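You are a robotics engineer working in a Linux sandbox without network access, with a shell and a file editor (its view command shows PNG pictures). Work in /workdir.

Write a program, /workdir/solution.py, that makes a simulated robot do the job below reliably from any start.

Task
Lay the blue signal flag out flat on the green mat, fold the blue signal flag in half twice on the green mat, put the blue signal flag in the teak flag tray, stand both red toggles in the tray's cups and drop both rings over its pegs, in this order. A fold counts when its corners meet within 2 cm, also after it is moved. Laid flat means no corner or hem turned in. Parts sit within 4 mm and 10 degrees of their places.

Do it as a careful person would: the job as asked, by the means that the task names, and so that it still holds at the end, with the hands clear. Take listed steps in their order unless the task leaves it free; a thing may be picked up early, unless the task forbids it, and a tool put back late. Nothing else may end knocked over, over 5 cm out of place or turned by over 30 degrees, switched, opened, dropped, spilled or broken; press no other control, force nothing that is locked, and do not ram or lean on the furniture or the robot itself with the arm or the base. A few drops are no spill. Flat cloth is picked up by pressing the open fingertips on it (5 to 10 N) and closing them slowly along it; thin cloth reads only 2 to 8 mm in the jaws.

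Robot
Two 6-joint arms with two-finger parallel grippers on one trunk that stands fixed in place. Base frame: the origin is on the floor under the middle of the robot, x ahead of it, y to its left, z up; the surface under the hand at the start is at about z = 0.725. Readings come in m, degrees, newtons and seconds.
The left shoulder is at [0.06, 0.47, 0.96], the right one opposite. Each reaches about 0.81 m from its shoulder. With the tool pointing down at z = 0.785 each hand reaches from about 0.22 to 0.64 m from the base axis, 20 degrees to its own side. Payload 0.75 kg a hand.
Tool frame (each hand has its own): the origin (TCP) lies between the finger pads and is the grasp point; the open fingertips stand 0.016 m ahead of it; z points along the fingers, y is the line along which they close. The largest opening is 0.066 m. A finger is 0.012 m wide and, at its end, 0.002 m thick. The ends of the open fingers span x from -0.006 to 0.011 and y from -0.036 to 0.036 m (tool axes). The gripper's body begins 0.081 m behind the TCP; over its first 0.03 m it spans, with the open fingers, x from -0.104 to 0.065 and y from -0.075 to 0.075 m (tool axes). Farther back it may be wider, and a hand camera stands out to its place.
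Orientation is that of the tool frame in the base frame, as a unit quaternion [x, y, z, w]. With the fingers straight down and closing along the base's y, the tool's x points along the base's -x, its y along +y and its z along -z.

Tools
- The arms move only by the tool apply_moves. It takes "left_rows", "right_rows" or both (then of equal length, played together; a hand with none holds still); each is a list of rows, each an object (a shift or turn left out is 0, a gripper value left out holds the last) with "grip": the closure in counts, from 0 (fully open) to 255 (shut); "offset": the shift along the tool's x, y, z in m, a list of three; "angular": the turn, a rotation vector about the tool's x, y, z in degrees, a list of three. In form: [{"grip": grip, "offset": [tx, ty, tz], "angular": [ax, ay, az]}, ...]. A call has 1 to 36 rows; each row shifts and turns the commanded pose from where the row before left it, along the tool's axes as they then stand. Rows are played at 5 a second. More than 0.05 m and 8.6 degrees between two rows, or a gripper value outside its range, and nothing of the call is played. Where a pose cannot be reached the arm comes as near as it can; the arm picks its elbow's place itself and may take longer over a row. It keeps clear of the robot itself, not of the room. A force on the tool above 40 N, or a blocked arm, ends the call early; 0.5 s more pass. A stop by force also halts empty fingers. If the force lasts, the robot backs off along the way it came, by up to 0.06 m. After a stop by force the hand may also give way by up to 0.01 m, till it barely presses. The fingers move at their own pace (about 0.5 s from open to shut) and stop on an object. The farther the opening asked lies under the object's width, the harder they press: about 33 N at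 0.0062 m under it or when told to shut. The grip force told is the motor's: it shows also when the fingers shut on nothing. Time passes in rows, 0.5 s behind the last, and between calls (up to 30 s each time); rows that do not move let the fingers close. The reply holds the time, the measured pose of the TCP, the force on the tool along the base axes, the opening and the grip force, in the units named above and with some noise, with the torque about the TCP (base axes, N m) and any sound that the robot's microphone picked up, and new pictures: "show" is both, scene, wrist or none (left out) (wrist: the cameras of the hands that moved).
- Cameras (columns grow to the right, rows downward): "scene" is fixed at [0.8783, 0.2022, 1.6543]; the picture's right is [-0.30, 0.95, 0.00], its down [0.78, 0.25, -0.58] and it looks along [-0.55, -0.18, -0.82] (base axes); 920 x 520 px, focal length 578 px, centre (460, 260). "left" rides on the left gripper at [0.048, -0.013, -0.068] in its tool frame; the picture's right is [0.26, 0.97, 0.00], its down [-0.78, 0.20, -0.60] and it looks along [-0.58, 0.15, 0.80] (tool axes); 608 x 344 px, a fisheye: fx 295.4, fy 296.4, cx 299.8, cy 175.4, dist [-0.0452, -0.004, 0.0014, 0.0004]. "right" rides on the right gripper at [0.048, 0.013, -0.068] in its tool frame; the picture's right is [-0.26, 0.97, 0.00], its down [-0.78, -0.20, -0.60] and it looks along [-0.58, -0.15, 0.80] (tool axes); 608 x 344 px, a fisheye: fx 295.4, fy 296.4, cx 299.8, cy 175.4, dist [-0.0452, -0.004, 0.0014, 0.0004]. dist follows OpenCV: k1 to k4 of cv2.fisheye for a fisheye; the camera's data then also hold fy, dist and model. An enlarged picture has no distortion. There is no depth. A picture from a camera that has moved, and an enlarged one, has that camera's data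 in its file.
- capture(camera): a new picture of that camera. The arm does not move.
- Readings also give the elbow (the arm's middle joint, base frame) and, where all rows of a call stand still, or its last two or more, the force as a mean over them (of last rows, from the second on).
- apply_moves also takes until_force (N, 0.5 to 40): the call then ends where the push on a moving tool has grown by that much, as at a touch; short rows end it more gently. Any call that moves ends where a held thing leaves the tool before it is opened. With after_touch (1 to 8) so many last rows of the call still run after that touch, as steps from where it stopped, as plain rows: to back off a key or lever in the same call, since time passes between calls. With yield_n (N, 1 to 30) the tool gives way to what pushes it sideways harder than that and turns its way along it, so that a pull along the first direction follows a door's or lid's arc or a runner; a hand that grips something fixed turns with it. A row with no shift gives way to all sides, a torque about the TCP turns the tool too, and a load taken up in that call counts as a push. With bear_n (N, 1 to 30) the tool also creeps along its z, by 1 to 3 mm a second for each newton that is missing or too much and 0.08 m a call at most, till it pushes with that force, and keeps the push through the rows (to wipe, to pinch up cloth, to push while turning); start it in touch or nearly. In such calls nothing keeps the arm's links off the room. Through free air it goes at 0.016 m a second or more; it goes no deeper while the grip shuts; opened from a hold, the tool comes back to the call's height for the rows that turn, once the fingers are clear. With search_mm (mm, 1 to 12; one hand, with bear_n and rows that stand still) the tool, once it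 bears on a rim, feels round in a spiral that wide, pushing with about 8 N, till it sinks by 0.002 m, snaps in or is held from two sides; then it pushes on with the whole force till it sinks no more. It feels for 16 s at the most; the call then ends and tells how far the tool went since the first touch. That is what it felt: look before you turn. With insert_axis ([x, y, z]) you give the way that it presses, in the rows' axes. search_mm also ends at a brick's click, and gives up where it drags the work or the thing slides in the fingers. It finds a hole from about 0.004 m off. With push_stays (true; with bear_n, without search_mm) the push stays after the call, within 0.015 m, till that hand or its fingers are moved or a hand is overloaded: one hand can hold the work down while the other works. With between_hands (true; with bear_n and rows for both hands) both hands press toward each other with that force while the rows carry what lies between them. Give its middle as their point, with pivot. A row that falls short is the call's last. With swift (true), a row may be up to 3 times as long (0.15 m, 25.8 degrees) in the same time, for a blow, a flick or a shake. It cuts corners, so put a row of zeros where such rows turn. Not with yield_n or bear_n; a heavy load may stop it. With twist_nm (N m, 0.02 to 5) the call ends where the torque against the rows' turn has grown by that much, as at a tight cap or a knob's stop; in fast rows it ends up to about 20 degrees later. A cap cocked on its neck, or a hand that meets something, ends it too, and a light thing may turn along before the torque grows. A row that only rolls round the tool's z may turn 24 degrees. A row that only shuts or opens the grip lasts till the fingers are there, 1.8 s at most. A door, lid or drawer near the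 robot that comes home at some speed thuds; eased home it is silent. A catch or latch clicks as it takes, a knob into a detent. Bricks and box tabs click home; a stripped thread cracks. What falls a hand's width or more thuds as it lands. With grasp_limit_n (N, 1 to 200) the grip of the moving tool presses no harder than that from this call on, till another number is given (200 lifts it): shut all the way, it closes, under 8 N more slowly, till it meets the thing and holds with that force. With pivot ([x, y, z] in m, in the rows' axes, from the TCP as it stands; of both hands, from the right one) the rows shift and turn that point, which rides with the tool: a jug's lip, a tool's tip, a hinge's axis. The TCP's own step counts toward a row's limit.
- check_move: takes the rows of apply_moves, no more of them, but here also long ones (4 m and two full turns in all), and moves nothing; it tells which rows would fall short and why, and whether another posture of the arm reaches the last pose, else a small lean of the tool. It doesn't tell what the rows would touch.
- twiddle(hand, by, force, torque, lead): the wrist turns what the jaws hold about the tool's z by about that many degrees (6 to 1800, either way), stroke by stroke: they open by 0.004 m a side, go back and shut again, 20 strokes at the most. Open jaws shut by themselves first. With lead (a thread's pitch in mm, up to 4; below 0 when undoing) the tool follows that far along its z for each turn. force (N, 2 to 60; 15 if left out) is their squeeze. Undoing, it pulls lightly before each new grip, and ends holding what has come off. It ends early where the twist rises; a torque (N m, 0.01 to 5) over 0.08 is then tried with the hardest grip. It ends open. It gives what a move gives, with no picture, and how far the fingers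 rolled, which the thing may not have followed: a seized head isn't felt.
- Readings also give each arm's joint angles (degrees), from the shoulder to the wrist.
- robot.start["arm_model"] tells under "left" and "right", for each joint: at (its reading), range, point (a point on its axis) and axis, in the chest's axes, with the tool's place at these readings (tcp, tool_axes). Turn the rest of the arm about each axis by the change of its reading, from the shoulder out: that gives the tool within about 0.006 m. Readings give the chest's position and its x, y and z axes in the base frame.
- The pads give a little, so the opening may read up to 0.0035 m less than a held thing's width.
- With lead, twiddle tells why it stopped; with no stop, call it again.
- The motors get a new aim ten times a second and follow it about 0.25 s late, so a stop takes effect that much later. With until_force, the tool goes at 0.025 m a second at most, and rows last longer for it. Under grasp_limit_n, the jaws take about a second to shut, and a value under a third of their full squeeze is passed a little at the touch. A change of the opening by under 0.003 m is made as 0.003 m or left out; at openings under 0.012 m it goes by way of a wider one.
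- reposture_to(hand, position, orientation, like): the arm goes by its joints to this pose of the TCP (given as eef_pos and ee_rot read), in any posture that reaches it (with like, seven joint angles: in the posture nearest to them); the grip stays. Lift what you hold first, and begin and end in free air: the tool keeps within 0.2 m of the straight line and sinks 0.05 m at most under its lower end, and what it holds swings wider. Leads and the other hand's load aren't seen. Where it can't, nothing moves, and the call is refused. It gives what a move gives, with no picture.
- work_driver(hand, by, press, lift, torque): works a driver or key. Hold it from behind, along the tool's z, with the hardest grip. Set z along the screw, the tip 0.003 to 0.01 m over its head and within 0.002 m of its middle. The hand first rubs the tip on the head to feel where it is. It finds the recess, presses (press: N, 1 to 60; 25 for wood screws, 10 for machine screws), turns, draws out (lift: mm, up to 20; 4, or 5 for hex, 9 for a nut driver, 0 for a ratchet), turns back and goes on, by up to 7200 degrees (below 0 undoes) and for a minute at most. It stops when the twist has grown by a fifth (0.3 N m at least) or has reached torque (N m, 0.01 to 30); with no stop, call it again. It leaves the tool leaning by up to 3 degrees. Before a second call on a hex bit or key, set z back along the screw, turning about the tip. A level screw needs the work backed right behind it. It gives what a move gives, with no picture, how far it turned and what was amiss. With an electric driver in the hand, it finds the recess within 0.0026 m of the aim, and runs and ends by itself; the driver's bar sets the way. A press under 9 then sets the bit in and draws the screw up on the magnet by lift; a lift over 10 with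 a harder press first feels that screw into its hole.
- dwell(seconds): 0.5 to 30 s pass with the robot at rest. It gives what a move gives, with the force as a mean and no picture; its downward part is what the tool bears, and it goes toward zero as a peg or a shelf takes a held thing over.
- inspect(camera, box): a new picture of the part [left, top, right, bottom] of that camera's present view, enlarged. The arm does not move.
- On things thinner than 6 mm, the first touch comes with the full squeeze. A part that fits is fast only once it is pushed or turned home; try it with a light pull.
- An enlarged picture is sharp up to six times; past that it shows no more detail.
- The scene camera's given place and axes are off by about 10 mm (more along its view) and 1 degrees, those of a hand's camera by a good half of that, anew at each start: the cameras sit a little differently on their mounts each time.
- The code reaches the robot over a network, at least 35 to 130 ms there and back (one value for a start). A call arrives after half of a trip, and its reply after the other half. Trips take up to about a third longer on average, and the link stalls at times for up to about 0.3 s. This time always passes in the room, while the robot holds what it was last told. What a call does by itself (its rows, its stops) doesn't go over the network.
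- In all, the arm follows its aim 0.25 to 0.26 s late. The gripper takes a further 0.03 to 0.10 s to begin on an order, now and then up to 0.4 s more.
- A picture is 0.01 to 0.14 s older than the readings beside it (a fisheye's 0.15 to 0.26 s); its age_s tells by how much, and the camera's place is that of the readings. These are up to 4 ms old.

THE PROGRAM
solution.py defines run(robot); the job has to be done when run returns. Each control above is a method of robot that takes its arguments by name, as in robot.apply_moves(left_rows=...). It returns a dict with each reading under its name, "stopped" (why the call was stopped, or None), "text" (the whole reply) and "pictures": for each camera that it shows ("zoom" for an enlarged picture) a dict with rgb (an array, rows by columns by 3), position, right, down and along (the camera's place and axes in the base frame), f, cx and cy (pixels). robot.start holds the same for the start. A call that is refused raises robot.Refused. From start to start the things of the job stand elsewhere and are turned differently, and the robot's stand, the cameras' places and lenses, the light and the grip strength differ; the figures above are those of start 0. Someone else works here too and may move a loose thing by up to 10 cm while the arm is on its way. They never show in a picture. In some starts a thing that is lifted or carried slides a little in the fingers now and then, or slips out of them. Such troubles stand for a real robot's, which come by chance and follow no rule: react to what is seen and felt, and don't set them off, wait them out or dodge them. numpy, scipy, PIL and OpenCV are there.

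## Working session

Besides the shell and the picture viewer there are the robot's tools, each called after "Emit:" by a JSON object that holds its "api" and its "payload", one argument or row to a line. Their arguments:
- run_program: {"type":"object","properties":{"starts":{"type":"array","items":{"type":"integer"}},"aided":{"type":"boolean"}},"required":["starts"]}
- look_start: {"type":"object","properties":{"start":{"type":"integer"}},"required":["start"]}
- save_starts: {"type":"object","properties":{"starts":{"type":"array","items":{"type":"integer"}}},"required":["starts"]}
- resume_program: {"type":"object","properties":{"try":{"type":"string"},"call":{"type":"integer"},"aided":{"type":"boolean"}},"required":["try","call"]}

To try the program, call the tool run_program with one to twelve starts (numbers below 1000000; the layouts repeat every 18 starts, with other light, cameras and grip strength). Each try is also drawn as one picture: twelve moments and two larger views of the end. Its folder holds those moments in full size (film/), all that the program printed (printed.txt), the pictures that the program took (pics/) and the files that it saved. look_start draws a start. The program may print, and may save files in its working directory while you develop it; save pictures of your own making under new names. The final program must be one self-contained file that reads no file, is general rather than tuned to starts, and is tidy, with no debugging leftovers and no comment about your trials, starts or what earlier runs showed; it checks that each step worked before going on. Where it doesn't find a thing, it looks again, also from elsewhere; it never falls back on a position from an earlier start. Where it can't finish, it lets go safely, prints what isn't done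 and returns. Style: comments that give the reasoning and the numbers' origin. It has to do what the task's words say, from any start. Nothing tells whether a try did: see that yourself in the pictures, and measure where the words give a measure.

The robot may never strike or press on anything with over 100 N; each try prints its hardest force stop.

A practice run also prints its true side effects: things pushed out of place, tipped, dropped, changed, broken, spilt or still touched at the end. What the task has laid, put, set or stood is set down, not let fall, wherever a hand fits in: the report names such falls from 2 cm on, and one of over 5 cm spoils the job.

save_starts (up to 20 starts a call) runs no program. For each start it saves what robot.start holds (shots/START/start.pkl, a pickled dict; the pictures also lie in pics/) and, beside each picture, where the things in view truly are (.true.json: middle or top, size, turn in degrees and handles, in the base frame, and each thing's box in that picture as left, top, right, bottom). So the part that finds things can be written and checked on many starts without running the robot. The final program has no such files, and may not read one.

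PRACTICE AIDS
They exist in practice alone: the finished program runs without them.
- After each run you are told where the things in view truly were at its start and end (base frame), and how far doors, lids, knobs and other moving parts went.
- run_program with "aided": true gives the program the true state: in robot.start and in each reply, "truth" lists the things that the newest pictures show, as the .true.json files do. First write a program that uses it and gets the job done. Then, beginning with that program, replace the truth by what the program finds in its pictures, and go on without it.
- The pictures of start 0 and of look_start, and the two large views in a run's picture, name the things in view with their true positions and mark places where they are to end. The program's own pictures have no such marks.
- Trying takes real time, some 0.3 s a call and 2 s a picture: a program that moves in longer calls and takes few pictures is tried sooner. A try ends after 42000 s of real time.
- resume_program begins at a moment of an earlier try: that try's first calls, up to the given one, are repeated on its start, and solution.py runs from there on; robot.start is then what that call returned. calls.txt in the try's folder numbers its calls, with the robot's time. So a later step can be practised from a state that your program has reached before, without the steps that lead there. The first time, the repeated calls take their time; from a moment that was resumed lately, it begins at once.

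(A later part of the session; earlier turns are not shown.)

```bash
cd /workdir; ls; ls src dev | head -120; wc -l src/*.py
```

```text
dev
pics
runs
shots
solution.py
src
src_old
start0
dev:
__pycache__
an12.py
beam.py
build.py
cal
cal1.pkl
cal1.py
cal2.py
cal3.py
cal4.py
cal5.py
carve.py
col.py
devtools.py
fake.py
gaps.sh
hull.npy
last.sh
layouts.png
layouts.py
m.png
m1.png
meas.py
mont.py
plan2.py
r12.npy
replay.py
sheet.py
sheet0.png
sheet1.png
sheet2.png
show.sh
sol.py
stiff.py
stiff2.py
t_corner.py
t_hair.py
t_tray.py
vis.py
x1.py
x10.py
x11.py
x12.py
x13.py
x14.py
x15.py
x16.py
x17.py
x18.py
x2.py
x3.py
x4.py
x5.py
x6.py
x7.py
x8.py
x9.py
xc2.py
xc3.py
xcommon.py
xlib.py
y1.py

src:
00_head.py
10_geom.py
20_arm.py
25_clear.py
30_calib.py
40_touch.py
45_flag_sight.py
46_tray_sight.py
50_tray.py
60_flag.py
   18 src/00_head.py
  225 src/10_geom.py
  276 src/20_arm.py
   37 src/25_clear.py
  186 src/30_calib.py
  113 src/40_touch.py
  114 src/45_flag_sight.py
   88 src/46_tray_sight.py
   82 src/50_tray.py
  389 src/60_flag.py
 1528 total
```

```bash
cd /workdir; cat src/00_head.py src/10_geom.py
```

```text
"""Spread and fold the signal flag, stow it in the tray, then stow toggles and rings."""
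import itertools

import cv2
import numpy as np
from scipy import ndimage
from scipy.optimize import least_squares
from scipy.spatial.transform import Rotation

TABLE = 0.725                      # height of the table top, from the job sheet
MAT = np.array([0.38, 0.46])       # the green mat, measured: depth and width
TIP = 0.016                        # the fingertips stand this far ahead of the TCP
JAW = 0.066                        # largest opening
UP = np.array([0.0, 0.0, 1.0])


class Trouble(Exception):
    """A step did not work and the program has no further way to try it."""
# ---------------------------------------------------------------- geometry

def unit(v):
    v = np.asarray(v, float)
    return v / (np.linalg.norm(v, axis=-1, keepdims=True) + 1e-12)


def turn(rotvec):
    return cv2.Rodrigues(np.asarray(rotvec, float))[0]


def rotvec(R):
    return Rotation.from_matrix(R).as_rotvec()


def frame(R, p):
    T = np.eye(4)
    T[:3, :3], T[:3, 3] = R, p
    return T


def inverse(T):
    return frame(T[:3, :3].T, -T[:3, :3].T @ T[:3, 3])


def apply(T, points):
    return np.asarray(points, float) @ T[:3, :3].T + T[:3, 3]


def nudge(six):
    """A small rigid motion: rotation vector, then shift."""
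    return frame(turn(six[:3]), six[3:])


def shifted(T, shift):
    return frame(T[:3, :3], T[:3, 3] + shift)


def between(A, B, s):
    """The pose a share s of the way from A to B."""
    R = A[:3, :3] @ turn(s * rotvec(A[:3, :3].T @ B[:3, :3]))
    return frame(R, (1 - s) * A[:3, 3] + s * B[:3, 3])


def heading(degrees):
    a = np.radians(degrees)
    return np.array([np.cos(a), np.sin(a), 0.0])


def bearing(v):
    return np.degrees(np.arctan2(v[1], v[0]))


def wrapped(degrees, period=360.0):
    return (degrees + period / 2) % period - period / 2


def at(xy, z):
    return np.array([xy[0], xy[1], z], float)


def attitude(yaw, lean=0.0, roll=0.0):
    """Tool axes for fingers that point down and lean toward the bearing yaw.

    The jaws close square to that bearing, and the hand camera looks along it.
    """
    fingers_down = np.diag([-1.0, 1.0, -1.0])
    return Rotation.from_euler("ZYX", [yaw, -lean, roll], degrees=True).as_matrix() @ fingers_down


def tips_at(point, R):
    """The tool pose that puts the middle of the fingertips on a point."""
    return frame(R, np.asarray(point, float) - TIP * R[:, 2])


def tips_of(T):
    return T[:3, 3] + TIP * T[:3, 2]


# ---------------------------------------------------------------- pictures

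class View:
    """A picture with its lens and the camera's calibrated pose."""

    def __init__(self, picture, owner, joints=None):
        self.rgb = (np.asarray(picture["rgb"]) * owner.balance).astype(np.float32)
        self.focal = np.array([picture["f"], picture.get("fy", picture["f"])])
        self.centre = np.array([picture["cx"], picture["cy"]]) - 0.5
        self.dist = picture["dist"] if picture.get("model") == "fisheye" else None
        u, _, v = np.linalg.svd(np.array([picture[k] for k in ("right", "down", "along")]).T)
        self.told = frame(u @ v, picture["position"])
        self.owner, self.joints = owner, joints
        self.place()

    def place(self):
        self.pose = self.owner.camera_pose(self.told, self.joints)
        self.eye = self.pose[:3, 3]

    def _bend(self, angle):
        return 1 + sum(k * angle ** (2 * i + 2) for i, k in enumerate(self.dist))

    def own_rays(self, pixels):
        xy = (np.asarray(pixels, float) - self.centre) / self.focal
        if self.dist is None:
            return unit(np.concatenate([xy, np.ones_like(xy[..., :1])], -1))
        angle = bent = np.linalg.norm(xy, axis=-1, keepdims=True)
        for _ in range(8):
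            angle = bent / self._bend(angle)
        return np.concatenate([unit(xy) * np.sin(angle), np.cos(angle)], -1)

    def rays(self, pixels):
        return self.own_rays(pixels) @ self.pose[:3, :3].T

    def on_level(self, pixels, z):
        d = self.rays(pixels)
        return self.eye + d * (z - self.eye[2]) / np.minimum(d[..., 2:], -1e-3)

    def pixels(self, points):
        c = apply(inverse(self.pose), points)
        if self.dist is None:
            return c[..., :2] / np.maximum(c[..., 2:], 1e-3) * self.focal + self.centre
        angle = np.arctan2(np.linalg.norm(c[..., :2], axis=-1, keepdims=True), c[..., 2:])
        return unit(c[..., :2]) * angle * self._bend(angle) * self.focal + self.centre

    def shows(self, points, margin=0):
        p = self.pixels(points)
        size = np.array(self.rgb.shape[1::-1])
        return np.all((p >= margin) & (p <= size - 1 - margin), axis=-1)


class Plan:
    """A picture redrawn as seen from straight above, on the level z."""

    def __init__(self, view, middle, half, z, step=0.001):
        self.step, self.z = step, z
        self.origin = np.asarray(middle[:2], float) - half
        n = np.round(2 * np.broadcast_to(half, 2) / step).astype(int) + 1
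        grid = np.stack(np.meshgrid(np.arange(n[0]), np.arange(n[1])), -1)
        self.points = self.world(grid)
        p = view.pixels(self.points).astype(np.float32)
        self.rgb = cv2.remap(view.rgb, p[..., 0], p[..., 1], cv2.INTER_LINEAR)

    def world(self, cells):
        xy = np.asarray(cells, float) * self.step + self.origin
        return np.concatenate([xy, np.full_like(xy[..., :1], self.z)], -1)

    def cells(self, points):
        return (np.asarray(points, float)[..., :2] - self.origin) / self.step


def sample(image, pixels):
    """Bilinear values of an image at pixel positions."""
    where = [pixels[..., 1], pixels[..., 0]]
    if image.ndim == 2:
        return ndimage.map_coordinates(image, where, order=1, mode="nearest")
    return np.stack([sample(image[..., k], pixels) for k in range(image.shape[2])], -1)


def smooth(rgb, sigma=1.0):
    return cv2.GaussianBlur(rgb.astype(np.float32), (0, 0), sigma)


def edges(grey, least):
    """Sub-pixel edge points of a smooth image, with normals toward the brighter side."""
    gx, gy = cv2.Sobel(grey, cv2.CV_32F, 1, 0) / 8, cv2.Sobel(grey, cv2.CV_32F, 0, 1) / 8
    slope = np.hypot(gx, gy)
    v, u = np.nonzero(slope > least)
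    p, n, here = np.c_[u, v].astype(float), unit(np.c_[gx[v, u], gy[v, u]]), slope[v, u]
    a, b = sample(slope, p - n), sample(slope, p + n)
    crest = (here >= a) & (here > b)
    p += n * (0.5 * (a - b) / np.minimum(a + b - 2 * here, -1e-6))[:, None]
    return p[crest], n[crest]


def blobs(mask, least=1):
    """The connected parts of a mask with at least so many pixels, largest first."""
    _, labels, stats, _ = cv2.connectedComponentsWithStats(mask.astype(np.uint8))
    area = stats[:, cv2.CC_STAT_AREA]
    return [labels == i for i in np.argsort(-area) if i > 0 and area[i] >= least]


def disc(radius):
    return cv2.getStructuringElement(cv2.MORPH_ELLIPSE, (2 * radius + 1, 2 * radius + 1))


def opened(mask, radius):
    return cv2.morphologyEx(mask.astype(np.uint8), cv2.MORPH_OPEN, disc(radius)) > 0


def closed(mask, radius):
    return cv2.morphologyEx(mask.astype(np.uint8), cv2.MORPH_CLOSE, disc(radius)) > 0


def grown(mask, radius):
    return cv2.dilate(mask.astype(np.uint8), disc(radius)) > 0


def channels(rgb):
    return np.moveaxis(np.asarray(rgb, np.float32) + 1, -1, 0)


# Colours are told by ratios of the channels, which hold under any brightness.
def is_green(rgb):
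    r, g, b = channels(rgb)
    return (g > 1.15 * r) & (g > 1.08 * b) & (g > 30)


def is_blue(rgb):
    r, g, b = channels(rgb)
    return (b > 1.9 * r) & (b > 1.5 * g) & (b > 40)


def is_red(rgb):
    r, g, b = channels(rgb)
    return (r > 2.0 * g) & (r > 1.8 * b) & (g < 1.45 * b + 6) & (r > 50)


def is_wood(rgb):
    r, g, b = channels(rgb)
    return (r > 1.12 * g) & (g > 1.17 * b) & (r > 1.45 * b) & (r > 35)


def is_brass(rgb):
    r, g, b = channels(rgb)
    return (g > 0.66 * r) & (g < 1.05 * r) & (b < 0.5 * g) & (g > 35)
```

```bash
cd /workdir; cat src/20_arm.py src/25_clear.py
```

```text
# ---------------------------------------------------------------- arms and cameras

HAND = 0.2      # from the wrist's centre to the TCP, as in the arm model
# How far each joint trails its command through friction, measured in free air.
STICTION = np.radians([0.17, 0.9, 0.5, 0.3, 0.5, 0.35])
# The torque per radian of lead, from how far the hand gives under a known push.
STIFFNESS = np.array([200.0, 200.0, 170.0, 30.0, 45.0, 30.0])


class SceneCamera:
    name = "scene"

    def __init__(self):
        self.mount, self.balance = np.zeros(6), np.ones(3)

    def camera_pose(self, told, joints):
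        return told @ nudge(self.mount)


class Arm:
    """One arm: its kinematics, its calibration and the pose last commanded.

    The readings come from the motors, so the true pose is that of joints which
    stand off by small constant angles. All callers work in true poses.
    """

    def __init__(self, name, start):
        self.name, self.side = name, 1 if name == "left" else -1
        model = start["arm_model"][name]
        self.real = [j for j, axis in enumerate(model["axis"]) if np.any(axis)]
        chest = frame(np.array(start["chest axes"]).T, start["chest position"])
        self.axes = unit(np.array(model["axis"])[self.real] @ chest[:3, :3].T)
        self.points = apply(chest, np.array(model["point"])[self.real])
        self.zero = np.radians(model["at"])[self.real]
        self.limits = np.radians(model["range"])[self.real]
        u, _, v = np.linalg.svd(np.array(model["tool_axes"]).T)
        self.home = chest @ frame(u @ v, model["tcp"])
        self.shoulder = self.points[1]
        self.offsets, self.mount, self.balance = np.zeros(6), np.zeros(6), np.ones(3)
        self.joints = self.zero
        self.read(start)
        self.command, self.grip, self.push = self.joints, 0.0, np.zeros(3)

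    def read(self, reply):
        def get(key):
            return reply[f"{self.name}_{key}"]
        self.told = frame(Rotation.from_quat(get("ee_rot")).as_matrix(), get("eef_pos"))
        # The pose is read more finely than the joint angles, so these are refined from it.
        self.joints = self.solve(self.told, np.radians(get("joint angles"))[self.real])[0]
        self.width, self.force = get("grip_width"), np.array(get("ft_force"))

    def chain(self, q):
        """Tool pose, joint axes and a point on each axis at the joint angles q."""
        T, axes, points = np.eye(4), [], []
        for axis, point, angle in zip(self.axes, self.points, q - self.zero):
            axes.append(T[:3, :3] @ axis)
            points.append(T[:3, :3] @ point + T[:3, 3])
            R = turn(axis * angle)
            T = T @ frame(R, point - R @ point)
        return T @ self.home, np.array(axes), np.array(points)

    def solve(self, goal, q=None):
        """Joint angles for a tool pose by damped Newton steps, and whether they reach it."""
        q = np.array(self.joints if q is None else q)
        for _ in range(60):
            T, axes, points = self.chain(q)
            # The hand's length weighs turns against shifts.
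            miss = np.r_[goal[:3, 3] - T[:3, 3], HAND * rotvec(goal[:3, :3] @ T[:3, :3].T)]
            if np.linalg.norm(miss) < 5e-5:
                return q, True
            J = np.c_[np.cross(axes, T[:3, 3] - points), HAND * axes].T
            step = np.linalg.solve(J.T @ J + 1e-5 * np.eye(6), J.T @ miss)
            q = np.clip(q + step * min(1, 0.3 / np.abs(step).max()), *self.limits.T)
        return q, False

    def posture(self, goal):
        """The usual joint angles (elbow up, wrist bent down) for a pose, or None."""
        azimuth = self.outward(goal[:3, 3] - HAND * goal[:3, 2])
        roll = wrapped(bearing(goal[:3, 1]) - 90 - azimuth)
        q, reached = self.solve(goal, np.radians([-self.side * azimuth, 20, 100, 0, 60,
                                                  self.side * roll]))
        return q if reached else None

    def error(self, q):
        """What turns a pose as read at the joint angles q into the true one."""
        return self.chain(q + self.offsets)[0] @ inverse(self.chain(q)[0])

    def camera_pose(self, told, joints):
        return self.error(joints) @ told @ nudge(self.mount)

    @property
    def pose(self):
        return self.chain(self.joints + self.offsets)[0]

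    def outward(self, point):
        return bearing(np.asarray(point)[:2] - self.shoulder[:2])

    def stretch(self, goal):
        """Distance from shoulder to wrist; the arm is straight at 0.606 m."""
        return np.linalg.norm(goal[:3, 3] - HAND * goal[:3, 2] - self.shoulder)

    def line(self, goals, counts):
        """Joint angles (as read) along straight lines through true poses."""
        q, last, track = self.joints + self.offsets, self.pose, []
        for goal, n in zip(goals, counts):
            for i in range(n):
                q = self.solve(between(last, goal, (i + 1) / n), q)[0]
                track.append(q - self.offsets)
            last = goal
        return track

    def bend(self, q, force):
        """The lead of each joint that makes the fingertips push with this force."""
        T, axes, points = self.chain(q)
        return np.cross(axes, tips_of(T) - points) @ force / STIFFNESS

    def commands(self, track, push):
        """Joint commands for a track: each joint is led by as much as friction holds it back.

        The push of the fingertips changes to the new one over the first rows.
        """
        lead = self.command - self.joints - self.bend(self.joints, self.push)
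        last, out = self.joints, []
        for i, q in enumerate(track):
            lead = np.clip(lead + 6 * (q - last), -STICTION, STICTION)
            share = min(1, (i + 1) / min(len(track), 3))
            out.append(q + lead + self.bend(q, self.push + share * (push - self.push)))
            last = q
        self.push = push
        return out

    def reckon(self, track):
        """Correct the command, which the robot does not report, after a move in free air.

        Pressing and stops shift it, but a joint that has just moved trails it by its stiction.
        """
        lead = self.command - self.joints
        lately = track[-1] - track[max(len(track) - 4, 0)]
        lead = np.where(np.abs(lately) > 1.5 * STICTION, np.sign(lately) * STICTION, lead)
        self.command = self.joints + np.clip(lead, -2 * STICTION, 2 * STICTION)


class Rig:
    """Both arms and the three cameras behind the robot's calls."""

    def __init__(self, robot):
        self.robot = robot
        self.left, self.right = self.arms = [Arm(n, robot.start) for n in ("left", "right")]
        self.scene = SceneCamera()
        self.reply = robot.start

    def look(self, camera, box=None):
        if box is None:
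            picture = self.robot.capture(camera=camera.name)["pictures"][camera.name]
        else:
            box = [int(round(b)) for b in box]
            picture = self.robot.inspect(camera=camera.name, box=box)["pictures"]["zoom"]
        return View(picture, camera, getattr(camera, "joints", None))

    def play(self, commands, grips=None, **options):
        """Send each arm through its list of joint commands, one row each."""
        rows = {arm: [] for arm in commands}
        for k in range(len(next(iter(commands.values())))):
            ends = {arm: (arm.chain(arm.command)[0], arm.chain(c[k])[0]) for arm, c in commands.items()}
            # A row may shift by 0.05 m and turn by 8.6 degrees; swift ones by three times that.
            scale = 3 if options.get("swift") else 1
            n = max(count_rows(A, B, 0.049 * scale, 0.148 * scale) for A, B in ends.values())
            for arm, (A, B) in ends.items():
                arm.command = commands[arm][k]
                for i in range(n):
                    step = inverse(between(A, B, i / n)) @ between(A, B, (i + 1) / n)
                    rows[arm].append({"offset": step[:3, 3].round(6).tolist(),
                                      "angular": np.degrees(rotvec(step[:3, :3])).round(4).tolist()})
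                    if grips and arm in grips:
                        arm.grip = rows[arm][-1]["grip"] = float(grips[arm][k])
        for first in range(0, len(rows[arm]), 36):
            part = {a.name + "_rows": r[first:first + 36] for a, r in rows.items()}
            self.reply = self.robot.apply_moves(**part, **options)
            for arm in self.arms:
                arm.read(self.reply)
            if self.reply["stopped"]:
                for arm in commands:
                    arm.command = arm.joints
                break
        return self.reply

    def run(self, tracks, rest=0, free=True, jaws=None, push=None, **options):
        """Follow joint tracks, while the jaws go evenly to the given openings."""
        count = len(next(iter(tracks.values())))
        grips = {arm: np.linspace(arm.grip, 255 * (1 - width / JAW), count + 1)[1:]
                 for arm, width in (jaws or {}).items()}
        commands = {arm: arm.commands(track, push[arm] if push else np.zeros(3))
                    for arm, track in tracks.items()}
        starts = {arm: arm.joints for arm in tracks}
        reply = self.play({arm: c + c[-1:] * rest for arm, c in commands.items()},
                          {arm: np.r_[g, [g[-1]] * rest] for arm, g in grips.items()}, **options)
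        if free and not push and not reply["stopped"] and "bear_n" not in options:
            for arm, track in tracks.items():
                arm.reckon([starts[arm]] + track)
        return reply

    def move(self, paths, speed=0.15, **options):
        """Move on straight lines through true poses, the arms in step; speed is in m/s."""
        paths = {arm: p if isinstance(p, list) else [p] for arm, p in paths.items()}
        counts = np.max([[count_rows(A, B, speed / 5, 0.13) for A, B in zip([arm.pose] + p, p)]
                         for arm, p in paths.items()], axis=0)
        return self.run({arm: arm.line(p, counts) for arm, p in paths.items()}, **options)

    def travel(self, goals, height=0.08, **options):
        """Go up till all of each hand is so far above the table, across, and down to the goals."""
        def raised(T):
            lowest = min(apply(T, BODY_POINTS)[:, 2].min(), tips_of(T)[2] - 0.033 * abs(T[2, 1]))
            return shifted(T, UP * max(0.0, TABLE + height - lowest))
        ways = {arm: [arm.pose, raised(arm.pose), raised(goal), goal] for arm, goal in goals.items()}
        postures = {arm: arm.posture(way[2]) for arm, way in ways.items()}
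        if any(q is None for q in postures.values()):
            raise Trouble("a place is out of reach")
        tracks = {arm: [arm.joints] for arm in goals}
        for leg in range(3):
            count = max(count_rows(way[leg], way[leg + 1], 0.046, 0.135) for way in ways.values())
            if all(np.allclose(way[leg], way[leg + 1], atol=0.004) for way in ways.values()) and leg != 1:
                continue
            for arm, way in ways.items():
                q = first = tracks[arm][-1] + arm.offsets
                for share in np.arange(1, count + 1) / count:
                    T = between(way[leg], way[leg + 1], share)
                    if leg == 1:
                        # The joints choose the way round, so that none of them meets its stop.
                        q = first + share * (postures[arm] - first)
                        T[:3, :3] = arm.chain(q)[0][:3, :3]
                    q = arm.solve(T, q)[0]
                    tracks[arm].append(q - arm.offsets)
        return self.run({arm: track[1:] for arm, track in tracks.items()}, **options)

    def peer(self, goals, height=0.08, **options):
        """Travel to these poses and return what each hand's camera sees there."""
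        # The pictures are up to 0.26 s old, so the hands rest a moment first.
        reply = self.travel(goals, height, rest=2, show="wrist", **options)
        return {arm: View(reply["pictures"][arm.name], arm, arm.joints) for arm in goals}

    def close_up(self, camera, view, points):
        """An enlarged picture round these points; view is the camera's present whole picture."""
        pixels, size = view.pixels(np.array(points)), np.array(view.rgb.shape[1::-1])
        low, high = np.clip(pixels.min(0), 0, size - 50), np.clip(pixels.max(0), 50, size)
        return self.look(camera, np.r_[low, np.maximum(high, low + 50)])

    def settle(self, goals, within=0.001, tries=6, level=False):
        """Work off what is left between the hands and their goals; level: sideways only."""
        for _ in range(tries):
            commands = {}
            for arm, goal in goals.items():
                miss = (tips_of(goal) - tips_of(arm.pose)) * [1, 1, 0.3 if level else 1]
                twist = rotvec(goal[:3, :3] @ arm.pose[:3, :3].T)
                if np.linalg.norm(miss) > within or np.linalg.norm(twist) > 0.02:
                    step = arm.line([goal], [1])[0] - arm.joints
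                    lead = arm.command - arm.joints
                    # A joint that has to turn back is first freed of most of its old lead.
                    back = (np.abs(step) > 0.15 * STICTION) & (lead * np.sign(step) < 0.5 * STICTION)
                    lead = np.where(back, 0.5 * STICTION * np.sign(step), lead)
                    commands[arm] = [arm.joints + lead + step]
            if not commands:
                return True
            self.play(commands)
        return False

    def hold(self, arms, rows, jaws=None, **options):
        """Stand still for so many rows, while the jaws go to the given openings."""
        grips = {arm: np.linspace(arm.grip, 255 * (1 - width / JAW), rows + 1)[1:]
                 for arm, width in (jaws or {}).items()}
        return self.play({arm: [arm.command] * rows for arm in arms}, grips, **options)


def count_rows(A, B, shift, twist):
    """How many rows lead from one pose to another within these steps."""
    return int(np.ceil(max(np.linalg.norm(B[:3, 3] - A[:3, 3]) / shift,
                           np.linalg.norm(rotvec(A[:3, :3].T @ B[:3, :3])) / twist, 1)))
# ---------------------------------------------------------------- reach and clearance

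REACH = 0.588                          # the longest stretch of an arm that still leaves it nimble
PLATFORM = np.array([0.18, 0.835])     # front and top of the robot's own platform, as pictured
# The hand as boxes (low corner, high corner) in tool axes, measured in pictures:
# rail, body and wrist, stalk, the box on it, and the camera.
HAND_BOXES = np.array([
    [[-0.028, -0.076, -0.100], [0.028, 0.076, -0.074]],
    [[-0.030, -0.028, -0.225], [0.030, 0.028, -0.074]],
    [[-0.070, -0.020, -0.140], [-0.030, 0.020, -0.100]],
    [[-0.110, -0.026, -0.138], [-0.064, 0.026, -0.094]],
    [[0.028, -0.026, -0.094], [0.063, 0.026, -0.066]]])


def finger_points(opening):
    """Points along the edges of both fingers, which widen and thicken from tip to root."""
    return np.array([[0.0025 + sx * (0.006 + 0.022 * s), sy * (opening / 2 + t * (0.002 + 0.025 * s)),
                      TIP - 0.075 * s]
                     for s in np.linspace(0, 1, 9) for sx in (-1, 1) for sy in (-1, 1) for t in (0, 1)])


BODY_POINTS = np.array([low + share * (high - low) for low, high in HAND_BOXES
                        for share in itertools.product(np.linspace(0, 1, 4), repeat=3)])


def platform_gap(T):
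    p = apply(T, BODY_POINTS)
    return np.maximum(p[:, 0] - PLATFORM[0], p[:, 2] - PLATFORM[1]).min()


def hand_gap(A, B):
    """The least distance between the bodies of two hands."""
    def one_way(T):
        p = apply(T, BODY_POINTS)[:, None]
        out = np.maximum(HAND_BOXES[:, 0] - p, p - HAND_BOXES[:, 1])
        return np.linalg.norm(np.maximum(out, 0), axis=-1).min()
    return min(one_way(inverse(A) @ B), one_way(inverse(B) @ A))
```

```bash
cd /workdir; cat src/30_calib.py src/40_touch.py
```

```text
# ---------------------------------------------------------------- calibration on the mat

# The corner of each open fingertip that is nearest to the hand camera, in tool axes.
TIP_CORNERS = np.array([[0.0085, -0.0334, TIP], [0.0085, 0.0334, TIP]])


class Mat:
    """The mat's rectangle: middle x, y and turn. Its axes are ahead and to the left."""

    def __init__(self, x, y, yaw):
        self.place = np.array([x, y, yaw], float)

    @property
    def pose(self):
        return frame(turn(UP * self.place[2]), at(self.place, TABLE))

    @property
    def corners(self):
        signs = np.array([[-1, -1], [1, -1], [1, 1], [-1, 1]])
        return apply(self.pose, np.c_[signs * MAT / 2, np.zeros(4)])

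    def covers(self, points, margin=0.0):
        return np.all(np.abs(apply(inverse(self.pose), points)[..., :2]) < MAT / 2 - margin, axis=-1)


def find_mat(view):
    """The mat as the smallest rectangle round its green, or None."""
    plan = Plan(view, (0.5, 0.0), np.array([0.35, 0.6]), TABLE, 0.003)
    rgb = smooth(plan.rgb)
    parts = blobs(closed(opened(is_green(rgb), 1) | is_blue(rgb), 3))
    if not parts:
        return None
    green = plan.points[parts[0] & is_green(rgb)][:, :2].astype(np.float32)
    if len(green) < 1000:
        return None
    middle, size, angle = cv2.minAreaRect(green)
    if np.abs(np.sort(size) - MAT).max() > 0.06:
        return None
    return Mat(*middle, np.radians(wrapped(angle + (90 if size[0] > size[1] else 0), 180)))


class MatEdges:
    """The points of one picture where green borders on the grey table."""

    def __init__(self, view):
        self.view = view
        rgb = smooth(view.rgb)
        p, n = edges(rgb[..., 0] + rgb[..., 2], 5)
        inside, outside = sample(rgb, p - 3.5 * n) + 1, sample(rgb, p + 3.5 * n) + 1
        # The table is 1.44 times as bright as the mat in green, and a further 1.23 and
        # 1.19 times in red and blue, whatever the camera's colour cast.
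        gain = outside / inside
        gain[:, ::2] /= gain[:, 1:2]
        keep = np.all(np.abs(gain - [1.24, 1.46, 1.19]) < [0.11, 0.22, 0.08], axis=1)
        self.p, self.n, self.table = p[keep][::3], n[keep][::3], outside[keep][::3]
        self.rays = view.own_rays(self.p)
        self.side = np.full(len(self.p), -1)

    def angles(self, corners):
        """The angle by which each point's ray misses each side of the mat."""
        a = apply(inverse(self.view.pose), corners)
        return self.rays @ unit(np.cross(a, np.roll(a, -1, 0))).T

    def match(self, corners, tolerance):
        """Give each point the side of the mat that it runs along, if it is near enough."""
        here, out, along = (self.view.on_level(self.p + d, TABLE)
                            for d in (0, self.n, self.n[:, ::-1] * [-1, 1]))
        sides = np.roll(corners, -1, 0) - corners
        reach = (here @ sides.T - np.sum(corners * sides, 1)) / np.sum(sides ** 2, 1)
        fits = ((np.abs(unit(along - here) @ unit(sides).T) > 0.93) & (np.abs(reach - 0.5) < 0.6)
                & ((out - here) @ np.cross(sides, UP).T > 0))
        miss = np.where(fits, np.abs(self.angles(corners)), np.inf)
        self.side = np.where(miss.min(1, initial=np.inf) < tolerance, miss.argmin(1), -1)

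    def misses(self, corners):
        used = self.side >= 0
        return self.angles(corners)[used, self.side[used]] * 300       # in pixels of a hand camera


def fit_line(points):
    """A line through 2-D points as (normal, offset)."""
    middle = points.mean(0)
    normal = np.linalg.svd(points - middle, full_matrices=False)[2][1]
    return normal, normal @ middle


def find_fingertips(views):
    """Pixels of the two fingertip corners, and the mask of the open fingers.

    Over pictures from several poses only the fingers stay black throughout.
    """
    value = smooth(np.max([v.rgb for v in views], axis=0).max(2), 0.8)
    dark, light = np.percentile(value, 15), np.percentile(value[:100, 200:400], 10)
    black = value < (dark + light) / 2
    rim, normal = edges(value, 8)
    rim = rim[sample(value, rim - 3 * normal) < (dark + light) / 2]
    tips = []
    # The fingers reach in from both sides; their corners are the extremes up and inward.
    for inward, columns in ((1, slice(120, 300)), (-1, slice(300, 490))):
        window = np.zeros_like(black)
        window[:, columns] = opened(black, 1)[:, columns]
        fingers = blobs(window, 2000)
        if not fingers:
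            return None, black
        p = np.argwhere(fingers[0])[:, ::-1]
        way = unit([0.6 * inward, -1])
        corner = p[np.argmax(p @ way)]
        off = rim - corner
        near = np.abs(np.linalg.norm(off, axis=1) - 9) < 5
        flank = off @ [way[1], -way[0]] > 0
        if min(np.sum(near & flank), np.sum(near & ~flank)) < 5:
            return None, black
        normals, offsets = zip(fit_line(rim[near & flank]), fit_line(rim[near & ~flank]))
        tips.append(np.linalg.solve(normals, offsets))
    return np.array(tips), black


def adjust(rig, mat, seen, fingertips):
    """Fit the mat's place, the joint offsets and the camera mounts to all that was seen."""
    # Each unknown with how far it is expected to be off (m and radians); the
    # figures for joints and mounts follow the robot's data sheet.
    hand_mount = [0.012] * 3 + [0.006] * 3
    unknowns = [(mat, "place", [1.0] * 3), (rig.scene, "mount", [0.02] * 3 + [0.012] * 3)]
    for arm in rig.arms:
        unknowns += [(arm, "offsets", [0.015] * 3 + [0.04] * 3), (arm, "mount", hand_mount)]
    spread = np.concatenate([s for _, _, s in unknowns])
    guess = np.r_[mat.place, np.zeros(len(spread) - 3)]

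    def misses(x):
        rest = x * spread + guess
        for owner, name, s in unknowns:
            setattr(owner, name, rest[:len(s)])
            rest = rest[len(s):]
        corners, out = mat.corners, [x]
        for e in seen:
            e.view.place()
            # Play in the joints moves a whole picture, so its points count as a few only.
            out.append(e.misses(corners) * 0.5)
        for view, tool, pixels in fingertips:
            camera = inverse(tool) @ view.told @ nudge(view.owner.mount)
            ahead = unit(apply(inverse(camera), TIP_CORNERS))
            out.append(np.tile((ahead - view.own_rays(pixels)).ravel() * 300, 4))
        return np.concatenate(out)

    x = (np.concatenate([getattr(o, n) for o, n, _ in unknowns]) - guess) / spread
    for tolerance in (0.16, 0.06, 0.02, 0.008):
        misses(x)
        for e in seen:
            e.match(mat.corners, tolerance)
        x = least_squares(misses, x, loss="soft_l1", x_scale="jac", max_nfev=12).x
    misses(x)


# Poses from which the left hand looks at the mat (the right one mirrors them):
# x, y from the mat's middle line, z, yaw, lean, roll. They differ in every joint,
# so that each joint's offset shows, and they span the places where the hand works.
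CALIBRATION_POSES = [
    (0.32, 0.17, 1.00, -10, -15, 0),
    (0.29, 0.16, 0.85, 20, -5, -15),
    (0.30, 0.20, 0.84, -40, 20, 5),
    (0.42, 0.18, 0.85, -125, 0, 0),
    (0.42, 0.21, 0.96, -95, -10, -10),
    (0.45, 0.36, 0.90, -115, 5, 15),
    (0.30, 0.38, 0.85, -65, 10, -10),
]


def calibrate(rig):
    """Find the mat, and with it the true poses of both hands and of all cameras."""
    scene = View(rig.robot.start["pictures"]["scene"], rig.scene)
    mat = find_mat(scene)
    seen, fingertips = [MatEdges(scene)], []
    for x, y, z, yaw, lean, roll in CALIBRATION_POSES:
        poses = {arm: frame(attitude(arm.side * yaw, lean, arm.side * roll),
                            [x, mat.place[1] + arm.side * y, z]) for arm in rig.arms}
        reply = rig.move(poses, 0.23, rest=2, show="wrist")
        seen += [MatEdges(View(reply["pictures"][arm.name], arm, arm.joints)) for arm in rig.arms]
    for arm in rig.arms:
        views = [e.view for e in seen if e.view.owner is arm]
        pixels, arm.fingers = find_fingertips(views)
        fingertips.append((views[-1], arm.told, pixels))
    adjust(rig, mat, seen, fingertips)
    for camera in [rig.scene] + rig.arms:
        table = np.vstack([e.table[e.side >= 0] for e in seen if e.view.owner is camera])
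        camera.balance = np.median(table[:, 1:2] / table, axis=0)
    return mat
# ---------------------------------------------------------------- handling cloth

def lifted(poses, height):
    return {arm: shifted(T, UP * height) for arm, T in poses.items()}


def tilted(R, way, degrees):
    """Tool axes turned so that the top of the hand leans the given way."""
    return turn(np.cross(UP, way) * np.radians(degrees)) @ R


def rolled(T, angle):
    """The pose with the line between its fingertips so many radians off level."""
    axis = unit(np.cross(T[:3, 1], UP))
    return tips_at(tips_of(T), turn(axis * (angle - np.arcsin(T[2, 1]))) @ T[:3, :3])


def resting(T):
    """The pose raised so that the lowest edge of leaning fingertips is where their middle was."""
    return shifted(T, -UP * min(x * T[2, 0] for x in (-0.0035, 0.0085)))


def press(rig, goals, force, openings, within=0.002, clear=0.014):
    """Set the fingertips down on their goals, aiming from so far above, and bear on them."""
    goals = {arm: resting(T) for arm, T in goals.items()}
    rig.move(lifted(goals, clear + 0.02), 0.2, jaws=openings)
    rig.move(lifted(goals, clear), 0.06, free=False)
    rig.settle(lifted(goals, clear), within, tries=2, level=True)
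    rig.move(lifted(goals, 0.0005), 0.04, free=False)
    bear(rig, list(goals), force)


def bear(rig, arms, force):
    """Push straight down until each hand feels this force."""
    asked = {arm: force for arm in arms}
    for _ in range(4):
        rig.run({arm: [arm.joints] * 2 for arm in arms}, rest=1,
                push={arm: -UP * f for arm, f in asked.items()})
        # On the way down the joints' friction adds about 2 N to the reading.
        felt = {arm: arm.force[2] - 2.0 for arm in arms}
        if all(-0.2 < f / force - 1 < 0.7 for f in felt.values()):
            return
        asked = {arm: np.clip(asked[arm] + 0.5 * (force - felt[arm]), 0.6 * force, 1.6 * force)
                 for arm in arms}


def let_up(rig, arms):
    """Take the push off first, so that the fingertips rise without plucking at the cloth."""
    rig.run({arm: [arm.joints] * 2 for arm in arms}, push={arm: -UP for arm in arms})
    rig.move({arm: [shifted(arm.pose, UP * h) for h in (0.004, 0.008, 0.035)] for arm in arms}, 0.1)


def levelling(arm, slope):
    """The command that gives the line between the fingertips this slope, by the wrist alone."""
    T, axes, _ = arm.chain(arm.joints + arm.offsets)
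    step = np.linalg.solve(axes[3:].T, (slope - np.arcsin(T[2, 1])) * unit(np.cross(T[:3, 1], UP)))
    lead = step + STICTION[3:] * np.clip(step / 0.003, -1, 1)
    return np.r_[arm.command[:3], (arm.joints + arm.bend(arm.joints, arm.push))[3:] + lead]


def stroke(rig, goals, force, stages, within=0.002, clear=0.014):
    """Bear on the cloth with both fingertips and slide them through stages of openings.

    Half a degree of slope would lift one fingertip off the cloth, so it is
    corrected between the stages. Each stage lists the openings of its rows.
    """
    slopes = {arm: np.arcsin(T[2, 1]) for arm, T in goals.items()}
    press(rig, goals, force, {arm: stages[arm][0][0] for arm in goals}, within, clear)
    for stage in zip(*(stages[arm] for arm in goals)):
        for _ in range(3):
            reply = rig.play({arm: [levelling(arm, slopes[arm])] * len(stage[0]) for arm in goals},
                             {arm: 255 * (1 - np.array(w) / JAW) for arm, w in zip(goals, stage)})
            dbg('stroke', rig, goals, slopes)
            if not reply["stopped"]:
                break
            # Cloth that creeps under the pads can read as a slip, which ends the call and the push.
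            for arm in goals:
                arm.push = np.zeros(3)
            stage = [w[-1:] for w in stage]
            bear(rig, list(goals), force)


def dipped(T, way, dip, opening):
    """The pose with the fingertip on the given side lower than the other one by dip."""
    return rolled(T, -dip / opening * np.sign(T[:3, 1] @ way))


def drag(rig, goals, force, speed=0.05):
    """Slide the bearing fingertips to new places; the cloth goes with them."""
    ways = {arm: (tips_of(T) - tips_of(arm.pose)) * [1, 1, 0] for arm, T in goals.items()}
    # The cloth's friction on the mat is about half of the push.
    push = {arm: force * (0.5 * d / (np.linalg.norm(d) + 0.004) - UP) for arm, d in ways.items()}
    rig.move({arm: tips_at(at(tips_of(T), tips_of(arm.pose)[2]), T[:3, :3])
              for arm, T in goals.items()}, speed, push=push)


def lay_down(rig, poses, way, sweep):
    """Let go of a hem that was carried this way, and brush it on so that it falls forward."""
    opening = 0.012
    # The front finger stays where it is; the one behind steps back.
    poses = {arm: shifted(T, -T[:3, 1] * np.sign(T[:3, 1] @ way) * opening / 2)
             for arm, T in poses.items()}
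    rig.move(poses, 0.04, jaws={arm: opening for arm in poses}, rest=1)
    dbg('state', rig, 'open', list(poses))
    paths = {}
    for arm, T in poses.items():
        tilt = np.degrees(np.arcsin(T[:3, 2] @ -way))
        for upright in (0.7 * tilt, tilt, tilt + 10, tilt + 20):
            end = tips_at(at(tips_of(T) + way * sweep, TABLE + 0.014), tilted(T[:3, :3], way, -upright))
            if platform_gap(end) > 0.012 and arm.stretch(end) < REACH:
                break
        paths[arm] = [end, shifted(end, UP * 0.04)]
    rig.move(paths, 0.06)
```

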